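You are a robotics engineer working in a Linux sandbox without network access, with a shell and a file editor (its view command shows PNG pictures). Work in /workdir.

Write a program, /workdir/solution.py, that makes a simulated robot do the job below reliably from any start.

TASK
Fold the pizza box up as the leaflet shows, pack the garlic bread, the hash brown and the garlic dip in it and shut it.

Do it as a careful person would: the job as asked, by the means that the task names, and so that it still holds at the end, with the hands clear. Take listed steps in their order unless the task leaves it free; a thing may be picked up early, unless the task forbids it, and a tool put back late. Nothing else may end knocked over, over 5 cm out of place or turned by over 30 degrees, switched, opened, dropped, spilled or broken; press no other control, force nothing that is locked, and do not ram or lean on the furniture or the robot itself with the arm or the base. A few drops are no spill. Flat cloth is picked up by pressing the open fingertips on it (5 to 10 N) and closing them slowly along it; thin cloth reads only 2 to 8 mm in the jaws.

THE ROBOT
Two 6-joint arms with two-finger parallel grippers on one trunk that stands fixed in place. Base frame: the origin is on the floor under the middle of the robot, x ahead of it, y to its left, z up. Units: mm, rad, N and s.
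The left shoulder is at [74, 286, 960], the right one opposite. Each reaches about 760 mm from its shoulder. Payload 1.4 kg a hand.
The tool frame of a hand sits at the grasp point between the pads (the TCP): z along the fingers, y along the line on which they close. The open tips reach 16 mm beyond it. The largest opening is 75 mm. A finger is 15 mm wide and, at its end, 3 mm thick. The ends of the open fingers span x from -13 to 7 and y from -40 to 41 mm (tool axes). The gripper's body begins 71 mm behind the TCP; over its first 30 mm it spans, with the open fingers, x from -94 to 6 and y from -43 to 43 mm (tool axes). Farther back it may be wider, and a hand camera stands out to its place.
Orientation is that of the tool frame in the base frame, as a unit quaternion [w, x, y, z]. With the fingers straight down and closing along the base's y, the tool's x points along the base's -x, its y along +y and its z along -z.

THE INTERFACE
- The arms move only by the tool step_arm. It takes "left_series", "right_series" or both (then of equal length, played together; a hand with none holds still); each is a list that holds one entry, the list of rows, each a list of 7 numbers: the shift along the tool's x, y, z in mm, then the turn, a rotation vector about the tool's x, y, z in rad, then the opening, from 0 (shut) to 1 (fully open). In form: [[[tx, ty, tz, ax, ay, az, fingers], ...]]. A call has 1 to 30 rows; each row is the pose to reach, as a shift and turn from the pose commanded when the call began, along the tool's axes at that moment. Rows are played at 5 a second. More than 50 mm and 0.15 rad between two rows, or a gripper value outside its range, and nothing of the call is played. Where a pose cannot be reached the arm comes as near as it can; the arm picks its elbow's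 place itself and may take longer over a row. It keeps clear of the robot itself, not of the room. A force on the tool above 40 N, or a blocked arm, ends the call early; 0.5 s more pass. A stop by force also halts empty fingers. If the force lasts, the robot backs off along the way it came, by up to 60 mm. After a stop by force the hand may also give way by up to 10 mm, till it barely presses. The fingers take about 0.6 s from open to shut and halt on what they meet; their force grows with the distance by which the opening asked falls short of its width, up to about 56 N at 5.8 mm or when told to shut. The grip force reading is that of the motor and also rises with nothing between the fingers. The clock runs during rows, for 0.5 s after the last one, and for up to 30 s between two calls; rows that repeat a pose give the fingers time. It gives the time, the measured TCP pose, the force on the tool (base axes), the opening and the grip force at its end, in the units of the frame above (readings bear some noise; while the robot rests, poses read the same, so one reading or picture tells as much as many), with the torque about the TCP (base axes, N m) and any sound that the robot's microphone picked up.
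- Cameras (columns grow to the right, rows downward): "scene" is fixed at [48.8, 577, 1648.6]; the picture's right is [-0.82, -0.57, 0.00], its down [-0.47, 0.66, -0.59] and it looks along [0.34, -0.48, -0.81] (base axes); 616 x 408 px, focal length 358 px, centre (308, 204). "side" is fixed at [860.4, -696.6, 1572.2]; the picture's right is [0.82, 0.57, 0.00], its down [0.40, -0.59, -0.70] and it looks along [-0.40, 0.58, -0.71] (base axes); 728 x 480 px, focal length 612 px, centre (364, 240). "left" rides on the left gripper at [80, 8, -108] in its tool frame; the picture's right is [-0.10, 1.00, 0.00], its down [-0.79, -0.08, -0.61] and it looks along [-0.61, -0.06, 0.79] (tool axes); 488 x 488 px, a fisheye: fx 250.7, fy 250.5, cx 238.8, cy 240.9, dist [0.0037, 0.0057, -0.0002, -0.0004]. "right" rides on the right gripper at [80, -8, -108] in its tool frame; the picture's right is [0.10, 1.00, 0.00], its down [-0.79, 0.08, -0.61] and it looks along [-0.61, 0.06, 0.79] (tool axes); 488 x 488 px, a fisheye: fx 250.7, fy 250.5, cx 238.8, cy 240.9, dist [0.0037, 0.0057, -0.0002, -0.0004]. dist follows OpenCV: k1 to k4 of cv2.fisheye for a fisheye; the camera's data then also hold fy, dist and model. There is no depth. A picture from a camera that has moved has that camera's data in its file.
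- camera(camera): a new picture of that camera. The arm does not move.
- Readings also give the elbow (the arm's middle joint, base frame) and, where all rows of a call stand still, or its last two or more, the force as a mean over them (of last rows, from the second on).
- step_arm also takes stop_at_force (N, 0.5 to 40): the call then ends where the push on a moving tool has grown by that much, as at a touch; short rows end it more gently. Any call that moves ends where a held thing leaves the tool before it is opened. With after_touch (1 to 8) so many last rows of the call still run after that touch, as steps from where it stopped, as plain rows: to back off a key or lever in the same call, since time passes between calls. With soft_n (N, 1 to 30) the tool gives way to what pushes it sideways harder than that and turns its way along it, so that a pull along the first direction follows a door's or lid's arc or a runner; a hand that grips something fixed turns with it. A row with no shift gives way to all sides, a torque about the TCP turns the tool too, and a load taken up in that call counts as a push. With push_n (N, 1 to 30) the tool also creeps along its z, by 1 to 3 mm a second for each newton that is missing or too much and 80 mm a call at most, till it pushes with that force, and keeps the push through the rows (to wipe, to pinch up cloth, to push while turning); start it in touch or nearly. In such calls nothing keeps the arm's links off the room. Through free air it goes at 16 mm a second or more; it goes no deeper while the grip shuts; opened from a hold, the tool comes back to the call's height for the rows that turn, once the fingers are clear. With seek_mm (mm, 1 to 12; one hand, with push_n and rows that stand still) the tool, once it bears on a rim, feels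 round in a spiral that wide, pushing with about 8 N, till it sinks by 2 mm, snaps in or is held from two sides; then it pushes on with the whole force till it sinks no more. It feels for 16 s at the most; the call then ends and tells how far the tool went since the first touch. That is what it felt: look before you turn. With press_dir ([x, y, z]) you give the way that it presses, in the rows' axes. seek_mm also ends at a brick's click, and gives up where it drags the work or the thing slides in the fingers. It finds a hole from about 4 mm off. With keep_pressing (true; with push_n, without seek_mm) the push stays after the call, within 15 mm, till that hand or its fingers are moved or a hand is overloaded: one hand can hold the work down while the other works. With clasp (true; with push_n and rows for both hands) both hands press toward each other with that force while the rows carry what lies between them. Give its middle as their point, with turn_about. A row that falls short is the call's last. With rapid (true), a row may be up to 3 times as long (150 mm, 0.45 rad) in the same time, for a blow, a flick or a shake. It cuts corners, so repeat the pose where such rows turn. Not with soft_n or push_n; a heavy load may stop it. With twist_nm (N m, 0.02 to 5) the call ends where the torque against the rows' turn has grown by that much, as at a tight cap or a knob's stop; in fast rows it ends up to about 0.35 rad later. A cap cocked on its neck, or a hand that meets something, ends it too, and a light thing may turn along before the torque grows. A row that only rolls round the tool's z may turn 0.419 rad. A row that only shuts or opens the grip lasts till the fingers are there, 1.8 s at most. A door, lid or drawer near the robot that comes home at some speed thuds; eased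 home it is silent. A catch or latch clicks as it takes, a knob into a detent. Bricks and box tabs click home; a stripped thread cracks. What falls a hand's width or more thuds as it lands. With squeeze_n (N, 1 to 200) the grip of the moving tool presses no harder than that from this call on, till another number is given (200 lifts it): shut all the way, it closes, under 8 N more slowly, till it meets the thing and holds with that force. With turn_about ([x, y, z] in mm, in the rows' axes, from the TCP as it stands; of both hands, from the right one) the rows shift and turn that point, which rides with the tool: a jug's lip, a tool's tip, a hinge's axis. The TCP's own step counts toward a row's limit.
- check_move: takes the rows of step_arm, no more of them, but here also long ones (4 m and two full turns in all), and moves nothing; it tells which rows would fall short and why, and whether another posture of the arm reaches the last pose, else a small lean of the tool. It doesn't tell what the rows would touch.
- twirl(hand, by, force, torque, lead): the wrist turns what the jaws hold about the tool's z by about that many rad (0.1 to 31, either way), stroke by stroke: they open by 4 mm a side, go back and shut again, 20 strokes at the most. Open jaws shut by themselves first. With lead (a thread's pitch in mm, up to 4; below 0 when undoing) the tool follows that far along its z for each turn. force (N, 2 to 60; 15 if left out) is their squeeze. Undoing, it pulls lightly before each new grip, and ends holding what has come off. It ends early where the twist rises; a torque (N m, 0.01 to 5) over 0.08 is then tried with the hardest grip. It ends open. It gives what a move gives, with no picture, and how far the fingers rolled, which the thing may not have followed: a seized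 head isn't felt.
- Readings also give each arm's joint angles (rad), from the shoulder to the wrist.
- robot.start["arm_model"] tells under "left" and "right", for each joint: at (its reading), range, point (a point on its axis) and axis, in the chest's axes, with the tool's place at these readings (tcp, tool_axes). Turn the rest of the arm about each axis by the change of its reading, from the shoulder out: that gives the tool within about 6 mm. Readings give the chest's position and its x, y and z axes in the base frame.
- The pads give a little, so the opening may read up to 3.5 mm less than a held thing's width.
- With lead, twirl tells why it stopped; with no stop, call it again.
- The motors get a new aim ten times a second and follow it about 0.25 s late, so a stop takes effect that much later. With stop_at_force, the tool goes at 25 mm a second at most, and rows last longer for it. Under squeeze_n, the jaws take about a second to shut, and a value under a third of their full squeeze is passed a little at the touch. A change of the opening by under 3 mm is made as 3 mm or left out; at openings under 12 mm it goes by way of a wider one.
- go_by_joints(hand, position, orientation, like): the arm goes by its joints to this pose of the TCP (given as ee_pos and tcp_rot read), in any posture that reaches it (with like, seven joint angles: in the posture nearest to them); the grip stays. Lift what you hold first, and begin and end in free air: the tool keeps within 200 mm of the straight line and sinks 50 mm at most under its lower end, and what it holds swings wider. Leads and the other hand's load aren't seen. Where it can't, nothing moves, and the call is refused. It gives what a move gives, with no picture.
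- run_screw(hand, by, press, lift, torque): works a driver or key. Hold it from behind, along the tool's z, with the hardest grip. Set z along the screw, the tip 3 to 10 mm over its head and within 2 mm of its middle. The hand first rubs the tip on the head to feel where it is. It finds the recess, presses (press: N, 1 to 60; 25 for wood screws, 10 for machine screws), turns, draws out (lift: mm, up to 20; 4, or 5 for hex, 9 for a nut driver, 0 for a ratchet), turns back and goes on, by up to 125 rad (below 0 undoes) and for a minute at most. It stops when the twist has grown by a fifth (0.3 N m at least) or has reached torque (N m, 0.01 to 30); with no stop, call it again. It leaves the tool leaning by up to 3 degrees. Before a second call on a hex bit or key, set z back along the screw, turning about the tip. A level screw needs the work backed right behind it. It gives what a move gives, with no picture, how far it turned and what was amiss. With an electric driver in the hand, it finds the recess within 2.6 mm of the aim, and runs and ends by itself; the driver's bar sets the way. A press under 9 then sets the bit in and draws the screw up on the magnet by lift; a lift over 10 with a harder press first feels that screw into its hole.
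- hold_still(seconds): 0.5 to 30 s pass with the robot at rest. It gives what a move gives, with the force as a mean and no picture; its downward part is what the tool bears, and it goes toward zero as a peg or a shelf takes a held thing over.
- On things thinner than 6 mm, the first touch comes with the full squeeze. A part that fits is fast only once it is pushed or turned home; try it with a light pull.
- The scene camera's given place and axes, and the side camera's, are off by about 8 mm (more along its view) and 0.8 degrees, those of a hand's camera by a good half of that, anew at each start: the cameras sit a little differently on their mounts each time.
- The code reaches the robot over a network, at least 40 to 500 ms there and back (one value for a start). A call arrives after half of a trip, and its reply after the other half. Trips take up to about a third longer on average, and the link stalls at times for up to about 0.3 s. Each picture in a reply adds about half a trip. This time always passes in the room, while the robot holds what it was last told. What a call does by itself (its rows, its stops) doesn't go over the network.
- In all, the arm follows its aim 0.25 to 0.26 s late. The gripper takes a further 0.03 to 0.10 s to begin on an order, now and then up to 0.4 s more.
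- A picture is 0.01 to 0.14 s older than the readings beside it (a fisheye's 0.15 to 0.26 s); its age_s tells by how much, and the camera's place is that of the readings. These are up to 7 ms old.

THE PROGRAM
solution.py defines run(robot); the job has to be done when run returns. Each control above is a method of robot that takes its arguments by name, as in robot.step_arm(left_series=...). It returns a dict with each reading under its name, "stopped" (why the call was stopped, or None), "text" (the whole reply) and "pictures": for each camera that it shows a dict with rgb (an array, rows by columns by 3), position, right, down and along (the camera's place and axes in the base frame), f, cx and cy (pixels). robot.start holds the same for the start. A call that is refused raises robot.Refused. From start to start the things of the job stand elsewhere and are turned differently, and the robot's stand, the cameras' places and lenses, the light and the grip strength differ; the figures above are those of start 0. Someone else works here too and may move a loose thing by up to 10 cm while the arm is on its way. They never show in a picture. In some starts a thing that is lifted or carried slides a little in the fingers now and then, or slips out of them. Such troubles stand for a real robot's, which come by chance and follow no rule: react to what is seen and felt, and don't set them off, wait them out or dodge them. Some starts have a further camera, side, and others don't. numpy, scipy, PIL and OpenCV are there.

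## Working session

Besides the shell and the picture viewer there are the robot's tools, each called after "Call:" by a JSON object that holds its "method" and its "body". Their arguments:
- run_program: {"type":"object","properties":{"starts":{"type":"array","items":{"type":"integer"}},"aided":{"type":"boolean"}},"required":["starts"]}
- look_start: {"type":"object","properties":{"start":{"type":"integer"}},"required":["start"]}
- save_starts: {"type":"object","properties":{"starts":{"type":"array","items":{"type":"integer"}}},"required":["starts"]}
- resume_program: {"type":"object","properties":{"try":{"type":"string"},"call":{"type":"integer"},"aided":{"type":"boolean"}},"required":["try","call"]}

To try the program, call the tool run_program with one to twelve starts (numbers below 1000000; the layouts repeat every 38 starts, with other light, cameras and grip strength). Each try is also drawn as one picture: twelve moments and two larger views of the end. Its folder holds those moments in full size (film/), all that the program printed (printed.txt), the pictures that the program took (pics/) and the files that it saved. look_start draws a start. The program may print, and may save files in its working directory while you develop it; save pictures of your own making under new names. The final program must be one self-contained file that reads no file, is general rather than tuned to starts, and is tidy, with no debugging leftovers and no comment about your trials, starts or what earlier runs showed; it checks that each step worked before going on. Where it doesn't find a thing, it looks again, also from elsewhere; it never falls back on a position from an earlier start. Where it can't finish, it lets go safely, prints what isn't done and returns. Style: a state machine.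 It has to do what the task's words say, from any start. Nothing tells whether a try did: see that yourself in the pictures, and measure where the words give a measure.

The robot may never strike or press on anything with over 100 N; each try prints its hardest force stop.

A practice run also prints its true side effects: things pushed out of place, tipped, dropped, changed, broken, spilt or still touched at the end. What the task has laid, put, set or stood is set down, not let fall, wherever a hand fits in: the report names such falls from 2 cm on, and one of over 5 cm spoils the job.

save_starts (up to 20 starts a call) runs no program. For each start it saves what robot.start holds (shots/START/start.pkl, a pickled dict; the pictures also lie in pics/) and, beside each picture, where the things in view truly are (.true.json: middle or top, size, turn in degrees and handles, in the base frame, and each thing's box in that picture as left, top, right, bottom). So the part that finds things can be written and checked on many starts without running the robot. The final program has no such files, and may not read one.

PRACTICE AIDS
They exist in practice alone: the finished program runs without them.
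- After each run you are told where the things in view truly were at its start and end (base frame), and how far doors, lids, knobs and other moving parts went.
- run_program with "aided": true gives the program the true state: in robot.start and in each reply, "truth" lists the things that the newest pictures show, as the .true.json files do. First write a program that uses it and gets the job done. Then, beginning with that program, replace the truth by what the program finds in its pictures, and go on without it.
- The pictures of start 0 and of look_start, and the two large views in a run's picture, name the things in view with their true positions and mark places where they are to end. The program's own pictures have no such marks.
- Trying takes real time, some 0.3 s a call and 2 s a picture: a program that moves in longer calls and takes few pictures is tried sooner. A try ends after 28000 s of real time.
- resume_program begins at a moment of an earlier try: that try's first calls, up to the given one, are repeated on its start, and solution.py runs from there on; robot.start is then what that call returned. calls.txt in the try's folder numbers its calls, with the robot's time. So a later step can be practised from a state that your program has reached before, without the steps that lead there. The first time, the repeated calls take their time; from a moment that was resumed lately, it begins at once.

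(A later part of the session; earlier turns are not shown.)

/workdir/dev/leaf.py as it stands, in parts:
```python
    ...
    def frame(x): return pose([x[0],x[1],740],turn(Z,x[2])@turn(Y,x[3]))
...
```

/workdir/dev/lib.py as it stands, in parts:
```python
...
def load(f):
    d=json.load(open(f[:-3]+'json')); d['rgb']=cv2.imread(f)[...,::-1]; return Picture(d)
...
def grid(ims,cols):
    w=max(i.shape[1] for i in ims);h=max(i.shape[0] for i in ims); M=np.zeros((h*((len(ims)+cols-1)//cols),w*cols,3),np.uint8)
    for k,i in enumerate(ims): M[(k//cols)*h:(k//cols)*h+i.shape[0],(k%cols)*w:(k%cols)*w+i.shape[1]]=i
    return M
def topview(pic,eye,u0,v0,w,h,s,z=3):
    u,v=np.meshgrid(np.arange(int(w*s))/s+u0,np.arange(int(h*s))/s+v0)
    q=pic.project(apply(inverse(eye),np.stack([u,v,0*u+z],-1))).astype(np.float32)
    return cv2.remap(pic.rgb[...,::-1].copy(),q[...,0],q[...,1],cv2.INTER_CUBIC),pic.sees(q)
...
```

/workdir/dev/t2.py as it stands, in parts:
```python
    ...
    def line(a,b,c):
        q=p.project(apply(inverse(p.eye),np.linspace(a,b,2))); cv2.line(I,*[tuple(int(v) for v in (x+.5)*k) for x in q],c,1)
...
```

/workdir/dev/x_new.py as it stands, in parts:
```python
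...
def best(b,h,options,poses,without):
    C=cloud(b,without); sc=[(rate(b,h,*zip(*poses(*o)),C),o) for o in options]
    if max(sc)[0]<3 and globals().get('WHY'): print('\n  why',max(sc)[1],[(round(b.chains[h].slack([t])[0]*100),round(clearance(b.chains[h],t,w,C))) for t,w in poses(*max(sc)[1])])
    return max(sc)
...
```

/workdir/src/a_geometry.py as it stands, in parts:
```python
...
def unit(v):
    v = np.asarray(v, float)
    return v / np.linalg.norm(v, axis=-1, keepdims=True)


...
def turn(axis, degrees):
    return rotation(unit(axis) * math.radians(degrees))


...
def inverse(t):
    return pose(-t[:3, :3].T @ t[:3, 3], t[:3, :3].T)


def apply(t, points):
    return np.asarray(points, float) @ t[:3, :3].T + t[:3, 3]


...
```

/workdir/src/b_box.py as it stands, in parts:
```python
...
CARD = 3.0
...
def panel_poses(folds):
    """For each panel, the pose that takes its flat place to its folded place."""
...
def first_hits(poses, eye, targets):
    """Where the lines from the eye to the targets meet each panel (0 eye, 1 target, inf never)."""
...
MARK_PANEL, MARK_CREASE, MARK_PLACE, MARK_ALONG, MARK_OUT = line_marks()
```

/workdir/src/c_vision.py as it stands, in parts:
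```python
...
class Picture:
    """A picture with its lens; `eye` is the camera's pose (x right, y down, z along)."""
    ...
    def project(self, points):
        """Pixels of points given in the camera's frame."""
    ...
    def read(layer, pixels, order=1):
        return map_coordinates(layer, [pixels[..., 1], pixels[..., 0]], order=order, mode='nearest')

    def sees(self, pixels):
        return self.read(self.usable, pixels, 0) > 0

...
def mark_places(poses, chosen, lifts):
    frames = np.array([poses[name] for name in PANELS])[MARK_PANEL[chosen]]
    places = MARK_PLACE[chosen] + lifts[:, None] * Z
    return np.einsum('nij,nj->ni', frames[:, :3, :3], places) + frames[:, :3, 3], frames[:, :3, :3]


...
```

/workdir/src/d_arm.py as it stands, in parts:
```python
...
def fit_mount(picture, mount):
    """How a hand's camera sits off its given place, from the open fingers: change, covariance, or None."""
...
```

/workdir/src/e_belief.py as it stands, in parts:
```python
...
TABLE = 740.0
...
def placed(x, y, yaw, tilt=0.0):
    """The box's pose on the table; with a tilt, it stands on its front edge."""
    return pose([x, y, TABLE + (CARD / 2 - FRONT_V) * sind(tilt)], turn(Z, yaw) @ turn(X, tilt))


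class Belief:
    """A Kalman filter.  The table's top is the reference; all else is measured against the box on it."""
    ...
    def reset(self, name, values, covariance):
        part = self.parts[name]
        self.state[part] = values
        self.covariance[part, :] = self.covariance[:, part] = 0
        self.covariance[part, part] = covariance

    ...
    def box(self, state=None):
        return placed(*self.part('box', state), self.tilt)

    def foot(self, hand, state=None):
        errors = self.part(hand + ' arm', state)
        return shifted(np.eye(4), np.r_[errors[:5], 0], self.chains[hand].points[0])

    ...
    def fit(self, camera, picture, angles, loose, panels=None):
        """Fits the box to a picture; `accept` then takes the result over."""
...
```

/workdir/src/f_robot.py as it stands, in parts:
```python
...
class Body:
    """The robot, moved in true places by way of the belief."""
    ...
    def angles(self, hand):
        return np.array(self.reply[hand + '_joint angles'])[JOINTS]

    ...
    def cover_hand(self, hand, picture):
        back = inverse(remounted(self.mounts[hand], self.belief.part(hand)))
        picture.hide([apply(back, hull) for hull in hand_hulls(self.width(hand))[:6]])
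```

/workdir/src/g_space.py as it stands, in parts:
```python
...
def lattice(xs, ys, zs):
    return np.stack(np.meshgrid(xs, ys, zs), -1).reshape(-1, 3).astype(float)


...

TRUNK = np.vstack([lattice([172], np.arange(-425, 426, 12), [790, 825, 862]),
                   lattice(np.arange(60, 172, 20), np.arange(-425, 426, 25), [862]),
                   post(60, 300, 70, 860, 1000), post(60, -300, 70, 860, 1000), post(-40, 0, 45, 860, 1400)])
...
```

View /workdir/view/a.png

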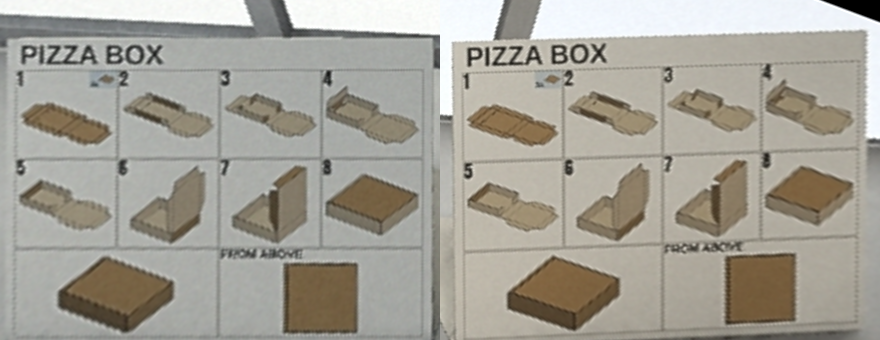

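```bash
cd /workdir && cat > src/h_survey.py <<'P'


# --------------------------------------------------------------------------
# Finding things.  A view is a picture with its camera's pose in the base frame.
# --------------------------------------------------------------------------

def seen(view, layer, points):
    """A layer's values at points of the room, and whether the picture shows them."""
    picture, eye = view
    points = apply(inverse(eye), points)
    pixels = picture.project(points)
    return picture.read(layer, pixels), picture.sees(pixels) & (points[..., 2] > 0)


def brownness(picture):
    """1 where a picture has the card's colour, -1 where it is grey or white."""
    grey = np.percentile(picture.warmth[picture.usable > 0], 30)
    return np.interp(picture.warmth - grey, [0.05, 0.13, 0.42, 0.5], [-1, 1, 1, -1]).astype(np.float32)


def find_pattern(views, brown, plain, middle, reach):
    """The (x, y, yaw) within `reach` of `middle` that lays the points `brown` on card and `plain` beside it.

    Also gives how well they agree, from -1 to 1, in the view that shows them best.
    """
    points = np.vstack([brown, plain])
    weights = np.r_[np.full(len(brown), 0.5 / len(brown)), np.full(len(plain), -0.5 / len(plain))]
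    layers = [brownness(picture) for picture, _ in views]
    step = np.array([18.0, 18.0, 6.0])
    for _ in range(3):
        xs, ys, yaws = (m + s * np.arange(-(r // s), r // s + 1) for m, r, s in zip(middle, reach, step))
        shifts = lattice(xs, ys, [TABLE])
        scores = np.array([[np.prod(seen(view, layer, shifts[:, None] + points @ turn(Z, yaw).T), 0) @ weights
                            for view, layer in zip(views, layers)] for yaw in yaws])
        turned, moved = np.unravel_index(scores.sum(1).argmax(), (len(yaws), len(shifts)))
        middle, reach, step = [*shifts[moved, :2], yaws[turned]], 1.4 * step, step / 3
    return np.array(middle), scores[turned, :, moved].max()


def find_box(view, folds, middle, reach):
    """Looks for the box's silhouette."""
    poses = panel_poses(folds)
    eye = apply(inverse(placed(*middle)), view[1][:3, 3])
    rim, axes = mark_places(poses, np.flatnonzero(~MARK_CREASE), np.zeros((~MARK_CREASE).sum()))
    aside = unit(np.cross(np.einsum('nij,nj->ni', axes, MARK_ALONG[~MARK_CREASE]), rim - eye))[::3]
    points = np.vstack([rim[::3] + k * aside for k in (-14, 14)] + [lattice([-60, 0, 60], [-60, 0, 60], [CARD])])
    on_card = np.isfinite(first_hits(poses, eye, points).min(0))
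    return find_pattern([view], points[on_card], points[~on_card], middle, reach)


LEAFLET_FACE = turn(Y, 30)
LEAFLET = lattice([0], np.linspace(-215, 215, 23), np.linspace(0, 300, 16)) @ LEAFLET_FACE.T
DRAWINGS = [(a, h) for a in (-152, -54, 49, 153) for h in (134, 221)] + [(-100, 45), (102, 45)]


def find_leaflet(views):
    """Looks for the leaflet's drawings and the paper between them; gives the middle of its foot."""
    brown = [(0, a + da, h + dh) for a, h in DRAWINGS for da, dh in ((-17, 0), (17, 0), (0, 7), (0, -9))]
    plain = ([(0, a, h) for a in (-200, -102, 0, 102, 200) for h in (100, 165, 180, 255)]
             + [(0, a, h) for a in (-180, -30, 0, 25, 185) for h in (15, 45, 75)]
             + [(0, a, h) for a in (-152, -52, 52, 152) for h in (93, 183, 270)])
    return find_pattern(views, brown @ LEAFLET_FACE.T, plain @ LEAFLET_FACE.T, (700, 150, 0), (220, 330, 36))


def find_table_edge(views):
    """The x of the table's front edge, taken as the strongest long line that all views show in one place."""
    xs, ys = np.arange(100, 400, 2.0), np.arange(-250, 600, 8.0)
    total = np.zeros((len(xs), len(ys)))
    for view in views:
        points = lattice(xs, ys, [TABLE]).reshape(len(ys), len(xs), 3).transpose(1, 0, 2)
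        light, shown = seen(view, view[0].light, points)
        brown, _ = seen(view, brownness(view[0]), points)
        eye = view[1][:3, 3]
        for height in (790, 862):
            spots = points + (eye - points) * (height - TABLE) / (eye[2] - TABLE)
            shown &= (spots[..., 0] > 182) | (np.abs(spots[..., 1]) > 440)
        shown = maximum_filter1d(~shown | (brown > -0.5), 9, axis=0) == 0
        total += np.clip(np.roll(light, -4, 0) - np.roll(light, 4, 0), -0.1, 0.3) * shown
    return xs, ys, total
P
cat > dev/t_survey.py <<'P'
exec(open('/workdir/dev/lib.py').read())
L=pickle.load(open('dev/layouts.pkl','rb')); R={}
for i in range(38):
    s=pickle.load(open(f'shots/{i}/start.pkl','rb')); t=L[i]['pizza box']; true=np.array([*t['centre'][:2],t['yaw']])
    class Rb: start=s
    b=Body(Rb); P={c:Picture(s['pictures'][c]) for c in('scene','left','side')}; b.cover_hand('left',P['left']); out=[]; t0=time.time()
    for c in('scene','left'):
        at,sc=find_box((P[c],P[c].eye),{},(420,150,0),(200,250,60)); out+=[at-true,'%.2f'%sc]
    V=[]
    for c in('scene','side'):
        bel=Belief(None); bel.reset('box',true,np.diag([.1,.1,.1])); F=bel.fit(c,P[c],None,{}); V.append((P[c],bel.box()@F.eye)); out.append('%.2f'%F.share)
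    at,sc=find_leaflet(V); print(i,true,*out,at,'%.2f'%sc,'%.1fs'%(time.time()-t0)); R[i]=dict(leaf=at,score=sc,eyes=[v[1] for v in V])
pickle.dump(R,open('dev/room.pkl','wb'))
P
python3 dev/t_survey.py
```

```text
0 [433.  95.  11.] [-1.   5.   0.3] 0.95 [-13.   25.   -1.7] 0.79 0.66 0.88 [672.  162.    8.7] 0.85 3.0s
1 [341.  84. -18.] [ 27.  -16.    0.7] 0.99 [  3.  -22.   -0.7] 0.77 0.59 0.59 [570.   22.    6.7] 0.86 2.7s
2 [373. 127.  -5.] [  9.  -19.    0.3] 1.00 [  5.  -47.   -0.3] 0.75 0.84 0.82 [606.   -8.  -13.3] 0.96 2.7s
3 [490. 150.  30.] [ 16.  -20.   -0.7] 0.89 [-22.   10.    0.7] 0.71 0.71 0.60 [710. 236.   8.] 0.95 2.3s
4 [470.  69. -12.] [ -6.  -13.    0.7] 1.00 [-10. -19.   0.] 0.71 0.74 0.80 [756.  72. -16.] 0.87 2.5s
5 [447.  73.  -9.] [-5.  -1.  -0.3] 1.00 [11.  -9.   6.3] 0.77 0.79 0.72 [688.  100.    6.7] 0.88 3.0s
6 [458. 164.  18.] [-18.    6.    0.7] 0.88 [-6.   6.   2.7] 0.78 0.60 0.71 [746.   74.    3.3] 0.89 2.8s
7 [366. 184.  24.] [-28.  -26.    0.7] 0.75 [  4. -32.   2.] 0.72 0.53 0.67 [626. 190.   8.] 0.83 2.5s
8 [325. 158.  28.] [ -5.  -22.   -0.7] 0.95 [ 3. 10. -4.] 0.63 0.46 0.55 [654.  -44.    8.7] 0.85 2.5s
9 [438. 237.  33.] [  6. -15.   1.] 0.91 [  0. -27.   1.] 0.73 0.56 0.53 [658. 218.  -4.] 0.90 2.4s
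10 [418. 232.  12.] [ 6.   0.  -0.7] 1.00 [-12.   8.   4.] 0.73 0.69 0.55 [694. 192.  18.] 0.93 2.6s
11 [467. 182.  -1.] [ 1. -4.  1.] 1.00 [ 25.  -26.    4.3] 0.69 0.82 0.80 [756.  76.   4.] 0.85 2.8s
12 [423.  11.  11.] [-9.   3.   0.3] 1.00 [ -1. -29.   3.] 0.77 0.61 0.65 [684.   76.   -7.3] 0.83 2.8s
13 [487.  83.  -1.] [ -3. -17.  -1.] 0.99 [-3. 17.  7.] 0.78 0.71 0.46 [700.  -20.    4.7] 0.94 2.9s
14 [472. 236. -19.] [10.   6.  -0.3] 0.85 [ 8.   2.  -0.3] 0.75 0.66 0.61 [720. 282. -12.] 0.94 2.9s
15 [411. 174. -16.] [-19.  22.   0.] 0.97 [-21. -48.   0.] 0.67 0.87 0.67 [600.   60.    3.3] 0.89 2.8s
16 [412. 130.  -1.] [2.  8.  0.3] 1.00 [ -4.  -28.   -2.3] 0.81 0.86 0.60 [636.  60.  20.] 0.89 2.8s
17 [364. 249.  -5.] [-6.   9.   0.3] 0.98 [-24. -13.   3.] 0.87 0.71 0.61 [614.  246.    9.3] 0.92 2.8s
18 [489. 211.  11.] [ 13.  -17.   -0.3] 0.99 [-7. 15. -7.] 0.75 0.66 0.72 [726.  272.   -8.7] 0.93 2.9s
19 [425. 228.  -4.] [ 11.  -28.   -1.3] 1.00 [ -1. -14.  -2.] 0.81 0.70 0.87 [716.  166.    0.7] 0.90 2.9s
20 [421. 121. -10.] [ 1.  -3.  -0.7] 1.00 [  7.  -29.   -0.7] 0.76 0.78 0.58 [646. 100.   6.] 0.96 2.8s
21 [426. 124.  30.] [  4.  -12.    1.3] 0.89 [-12. -10.  -2.] 0.65 0.69 0.50 [698.  144.    8.7] 0.95 1.7s
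22 [367. 164.   0.] [15.   6.   0.7] 1.00 [ 1.  14.  -0.7] 0.77 0.61 0.55 [558.  160.    9.3] 0.74 1.7s
23 [319.  46.  13.] [9.  4.  0.3] 0.94 [  5. -20.  -5.] 0.73 0.45 0.49 [592.    2.    5.3] 0.87 2.1s
24 [325. 222.   1.] [-1.   0.   0.3] 1.00 [-11.   -2.   -0.3] 0.80 0.85 0.53 [632.  172.    3.3] 0.84 2.9s
25 [431. 259.  29.] [ 51. -37.   1.] 0.86 [  9.  -23.   -0.3] 0.84 0.53 0.60 [720.  212.   -6.7] 0.93 2.8s
26 [482. 139. -24.] [ -4. -27.   0.] 0.98 [-32.   19.    0.7] 0.70 0.82 0.65 [722.  102.   -3.3] 0.88 3.0s
27 [491. 102.  24.] [ -1.  -10.   -0.7] 1.00 [-13.  -36.    0.7] 0.66 0.65 0.84 [728. 132.  -2.] 0.90 2.9s
28 [475. 183. -19.] [  9.  -11.    0.3] 0.99 [-23.    3.   -0.3] 0.78 0.92 0.73 [738. 142.  12.] 0.92 2.9s
29 [346.  89.  28.] [ -6.  -37.    1.3] 0.91 [  6. -31.  -2.] 0.74 0.74 0.39 [608.   34.   12.7] 0.87 2.9s
30 [380. 109. -30.] [ 6.  23.   1.3] 0.90 [  4.  -35.   -3.3] 0.76 0.58 0.63 [652.   -8.   10.7] 0.94 3.0s
31 [441. 148. -34.] [  7. -10.   0.] 1.00 [-19.   -8.    0.7] 0.72 0.68 0.64 [704.  116.  -11.3] 0.96 2.9s
32 [401. 233.  22.] [-11.   -9.    0.7] 0.83 [  1. -31.   4.] 0.74 0.54 0.61 [600.  262.    0.7] 0.96 2.8s
33 [445. 169.  10.] [  5.  -21.    1.3] 0.98 [-13.   -3.    6.7] 0.76 0.71 0.66 [738.   80.   -3.3] 0.96 2.8s
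34 [409. 217.   8.] [-7. 17.  0.] 0.98 [ -1.  -25.    4.7] 0.84 0.76 0.75 [602.  200.    6.7] 0.83 2.8s
35 [405. 235. -11.] [  5. -17.  -1.] 0.99 [ -1.  -21.   -0.3] 0.78 0.68 0.90 [680.  108.   10.7] 0.95 2.8s
36 [475. 244.   7.] [ -5. -16.   1.] 1.00 [ 1.  16.   3.7] 0.87 0.74 0.86 [712. 266.   0.] 0.90 2.8s
37 [453.  68.  20.] [-3. 10.  0.] 0.99 [-15.   4.   0.] 0.78 0.61 0.63 [682.  60.   2.] 0.96 2.7s
```

```bash
cd /workdir && cat > dev/t_edge.py <<'P'
exec(open('/workdir/dev/lib.py').read())
L=pickle.load(open('dev/layouts.pkl','rb')); R=pickle.load(open('dev/room.pkl','rb')); ims=[]; import collections; M=collections.Counter()
for i in range(38):
    s=pickle.load(open(f'shots/{i}/start.pkl','rb')); t=L[i]['pizza box']
    for c,p in s['pictures'].items(): M[c,p.get('model'),p['rgb'].shape,'dist' in p]+=1
    P=Picture(s['pictures']['side']); eye=R[i]['eyes'][1]
    I=topview(P,eye,100,-450,700,1150,.3,740)[0].clip(0,255).astype(np.uint8); cv2.putText(I,str(i),(2,12),0,.5,(0,0,255))
    for x in(200,300): cv2.line(I,(int((x-100)*.3),0),(int((x-100)*.3),20),(0,255,0)); cv2.line(I,(int((x-100)*.3),325),(int((x-100)*.3),345),(0,255,0))
    q=apply(placed(*R[i]['leaf']),[[0,-210,0],[0,210,0]]); cv2.line(I,*[(int((a[0]-100)*.3),int((a[1]+450)*.3)) for a in q],(0,0,255)); ims.append(I)
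print(M); cv2.imwrite('view/a.png',grid(ims,10))
P
python3 dev/t_edge.py
```

```text
Counter({('scene', None, (408, 616, 3), False): 38, ('right', 'fisheye', (488, 488, 3), True): 38, ('left', 'fisheye', (488, 488, 3), True): 38, ('side', None, (480, 728, 3), False): 38})
```

View /workdir/view/a.png

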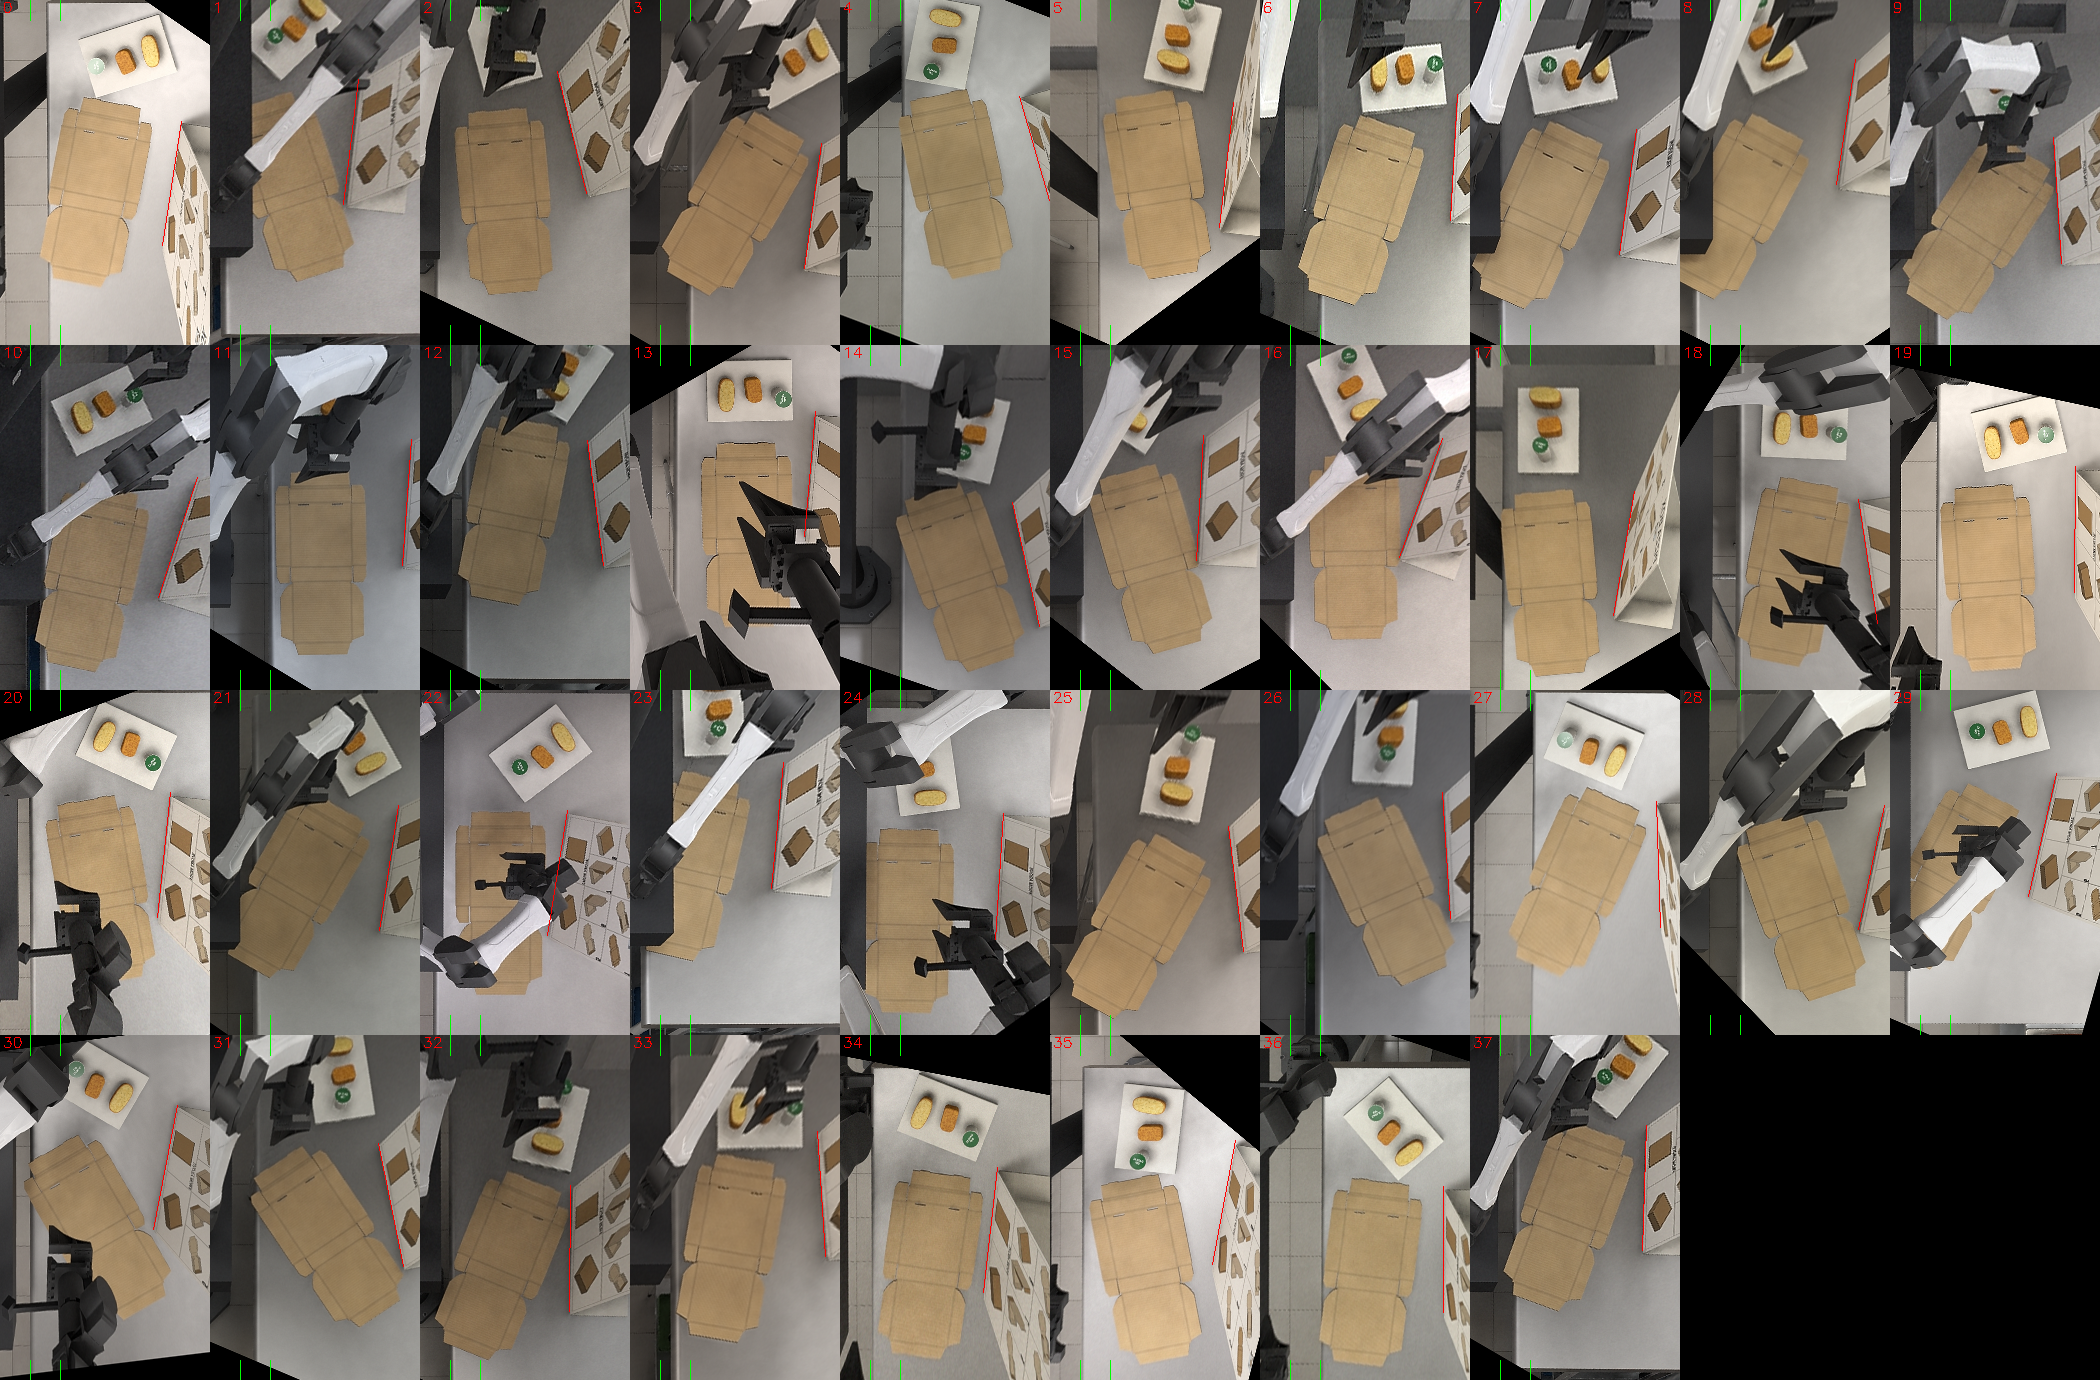

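```bash
cd /workdir && python3 - <<'P'
s=open('src/h_survey.py').read(); s=s[:s.index('def find_table_edge')]+'''def find_table_edge(views):
    """The x of the table's front edge: the farthest long line that the views show in the table's plane."""
    xs, ys = np.arange(130, 400, 2.0), np.arange(-280, 600, 8.0)
    points = lattice(xs, ys, [TABLE]).reshape(len(ys), len(xs), 3)
    strength = np.zeros(len(xs))
    for view in views:
        light, shown = seen(view, view[0].light, points)
        shown &= seen(view, brownness(view[0]), points)[0] < 0
        eye = view[1][:3, 3]
        for height in (SHELF_LOW, SHELF_HIGH):
            spots = points + (eye - points) * (height - TABLE) / (eye[2] - TABLE)
            shown &= (spots[..., 0] > SHELF_FRONT + 8) | (np.abs(spots[..., 1]) > SHELF_END + 15)
        steps = (np.roll(light, -3, 1) - np.roll(light, 3, 1)) * (maximum_filter1d(~shown, 11, 1, mode='constant', cval=1) == 0)
        strength += np.abs(np.median(steps.reshape(-1, 10, len(xs)), 1)).clip(0, 0.2).mean(0) / len(views)
    return xs[strength >= 0.7 * strength.max()].max() if strength.max() > 0.035 else SHELF_FRONT, strength.max()
'''
open('src/h_survey.py','w').write(s)
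s=open('src/g_space.py').read()
s=s.replace('''TRUNK = np.vstack([lattice([172], np.arange(-425, 426, 12), [790, 825, 862]),
                   lattice(np.arange(60, 172, 20), np.arange(-425, 426, 25), [862]),''','''SHELF_FRONT, SHELF_END, SHELF_LOW, SHELF_HIGH = 172, 425, 790, 862        # the beam that carries the arms
TRUNK = np.vstack([lattice([SHELF_FRONT], np.linspace(-SHELF_END, SHELF_END, 71), np.linspace(SHELF_LOW, SHELF_HIGH, 3)),
                   lattice(np.arange(60, SHELF_FRONT, 20), np.linspace(-SHELF_END, SHELF_END, 35), [SHELF_HIGH]),''')
open('src/g_space.py','w').write(s)
P
cat > dev/t_edge2.py <<'P'
exec(open('/workdir/dev/lib.py').read())
L=pickle.load(open('dev/layouts.pkl','rb')); R=pickle.load(open('dev/room.pkl','rb'))
for i in range(38):
    s=pickle.load(open(f'shots/{i}/start.pkl','rb')); t=L[i]['pizza box']; true=np.array([*t['centre'][:2],t['yaw']])
    class Rb: start=s
    b=Body(Rb); P={c:Picture(s['pictures'][c]) for c in('scene','left','side')}; r=fit_mount(P['left'],b.mounts['left'])
    if r: b.belief.reset('left',*r)
    b.cover_hand('left',P['left']); b.belief.reset('box',true,np.diag([.1,.1,.1])); F=b.belief.fit('left',P['left'],b.angles('left'),{})
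    V=[(P['left'],b.belief.box()@F.eye),(P['scene'],R[i]['eyes'][0]),(P['side'],R[i]['eyes'][1])]
    E=[find_table_edge([v]) for v in V]+[find_table_edge(V[:2])]; R[i]['edges']=E
    print(i,'%d'%true[0],'mount',r is not None,'%.2f'%F.share,*['| %d %.2f'%e for e in E])
pickle.dump(R,open('dev/room.pkl','wb'))
P
python3 dev/t_edge2.py
```

```text
0 433 mount True 0.71 | 256 0.13 | 258 0.14 | 268 0.13 | 258 0.13
1 341 mount True 0.69 | 172 0.03 | 168 0.17 | 158 0.04 | 168 0.09
2 373 mount True 0.80 | 204 0.07 | 320 0.04 | 324 0.04 | 206 0.05
3 490 mount True 0.78 | 310 0.10 | 308 0.10 | 306 0.11 | 308 0.10
4 470 mount True 0.73 | 308 0.16 | 314 0.15 | 318 0.17 | 312 0.16
5 447 mount True 0.78 | 260 0.16 | 266 0.13 | 270 0.17 | 258 0.15
6 458 mount True 0.76 | 318 0.09 | 312 0.11 | 314 0.09 | 310 0.10
7 366 mount True 0.59 | 218 0.09 | 210 0.10 | 302 0.04 | 216 0.09
8 325 mount True 0.58 | 222 0.05 | 162 0.11 | 172 0.02 | 220 0.05
9 438 mount True 0.71 | 260 0.09 | 256 0.11 | 256 0.08 | 256 0.10
10 418 mount True 0.64 | 260 0.11 | 254 0.09 | 286 0.04 | 258 0.10
11 467 mount True 0.79 | 306 0.20 | 306 0.16 | 306 0.15 | 306 0.18
12 423 mount True 0.72 | 260 0.11 | 258 0.09 | 248 0.12 | 260 0.09
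13 487 mount True 0.85 | 260 0.18 | 258 0.16 | 260 0.16 | 260 0.17
14 472 mount True 0.72 | 310 0.16 | 308 0.15 | 310 0.15 | 308 0.15
15 411 mount True 0.82 | 216 0.19 | 218 0.19 | 210 0.04 | 218 0.18
16 412 mount True 0.69 | 220 0.15 | 218 0.15 | 172 0.02 | 218 0.14
17 364 mount True 0.75 | 202 0.18 | 266 0.04 | 218 0.14 | 206 0.11
18 489 mount True 0.77 | 310 0.16 | 316 0.16 | 306 0.18 | 308 0.16
19 425 mount True 0.83 | 260 0.20 | 256 0.16 | 264 0.19 | 260 0.17
20 421 mount True 0.82 | 216 0.16 | 212 0.14 | 214 0.17 | 214 0.15
21 426 mount True 0.77 | 264 0.09 | 342 0.09 | 262 0.08 | 264 0.09
22 367 mount True 0.47 | 206 0.06 | 168 0.20 | 172 0.03 | 202 0.10
23 319 mount True 0.61 | 172 0.02 | 172 0.03 | 158 0.04 | 172 0.03
24 325 mount True 0.65 | 274 0.06 | 260 0.08 | 172 0.03 | 274 0.04
25 431 mount True 0.68 | 258 0.12 | 256 0.09 | 256 0.10 | 256 0.10
26 482 mount True 0.76 | 308 0.16 | 310 0.15 | 304 0.16 | 308 0.16
27 491 mount True 0.80 | 316 0.11 | 308 0.11 | 320 0.12 | 308 0.11
28 475 mount True 0.70 | 314 0.15 | 318 0.16 | 308 0.15 | 316 0.15
29 346 mount True 0.67 | 218 0.04 | 168 0.12 | 352 0.04 | 214 0.06
30 380 mount True 0.69 | 220 0.13 | 218 0.14 | 218 0.15 | 220 0.13
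31 441 mount True 0.81 | 260 0.15 | 260 0.15 | 260 0.17 | 260 0.15
32 401 mount True 0.73 | 216 0.15 | 216 0.10 | 210 0.13 | 216 0.12
33 445 mount True 0.70 | 264 0.15 | 248 0.16 | 252 0.07 | 260 0.14
34 409 mount True 0.73 | 216 0.16 | 216 0.04 | 218 0.20 | 216 0.10
35 405 mount True 0.88 | 216 0.15 | 336 0.05 | 218 0.20 | 216 0.10
36 475 mount True 0.60 | 308 0.16 | 306 0.16 | 314 0.16 | 306 0.16
37 453 mount True 0.66 | 260 0.11 | 258 0.13 | 258 0.12 | 260 0.12
```

```bash
cd /workdir
cat > dev/t_food.py <<'P'
exec(open('/workdir/dev/lib.py').read())
L=pickle.load(open('dev/layouts.pkl','rb')); R=pickle.load(open('dev/room.pkl','rb')); N=['garlic bread','hash brown','garlic dip']; rows=[]; ims=[]
for i in range(38):
    T=L[i]; C=np.array([T[n]['centre'][:2] for n in N]); B=T['order board']; K=inverse(placed(*B['centre'][:2],B['yaw'])); P=apply(K,np.c_[C,[740]*3])[:,:2]
    rows.append(np.r_[P.ravel(),[(T[n]['yaw']-B['yaw']+90)%180-90 for n in N[:2]],B['size'],T[N[0]]['size'],T[N[1]]['size'],T[N[2]]['size']])
    s=pickle.load(open(f'shots/{i}/start.pkl','rb')); p=Picture(s['pictures']['right'])
    ims.append(topview(p,inverse(placed(*B['centre'][:2],B['yaw']))@p.eye,-130,-170,260,340,.8,25)[0].clip(0,255).astype(np.uint8))
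rows=np.array(rows); print(rows.min(0)); print(rows.max(0)); cv2.imwrite('view/a.png',grid(ims,10))
P
python3 dev/t_food.py
```

```text
Traceback (most recent call last):
  File "/workdir/dev/t_food.py", line 4, in <module>
    T=L[i]; C=np.array([T[n]['centre'][:2] for n in N]); B=T['order board']; K=inverse(placed(*B['centre'][:2],B['yaw'])); P=apply(K,np.c_[C,[740]*3])[:,:2]
                                                           ~^^^^^^^^^^^^^^^
KeyError: 'order board'
```

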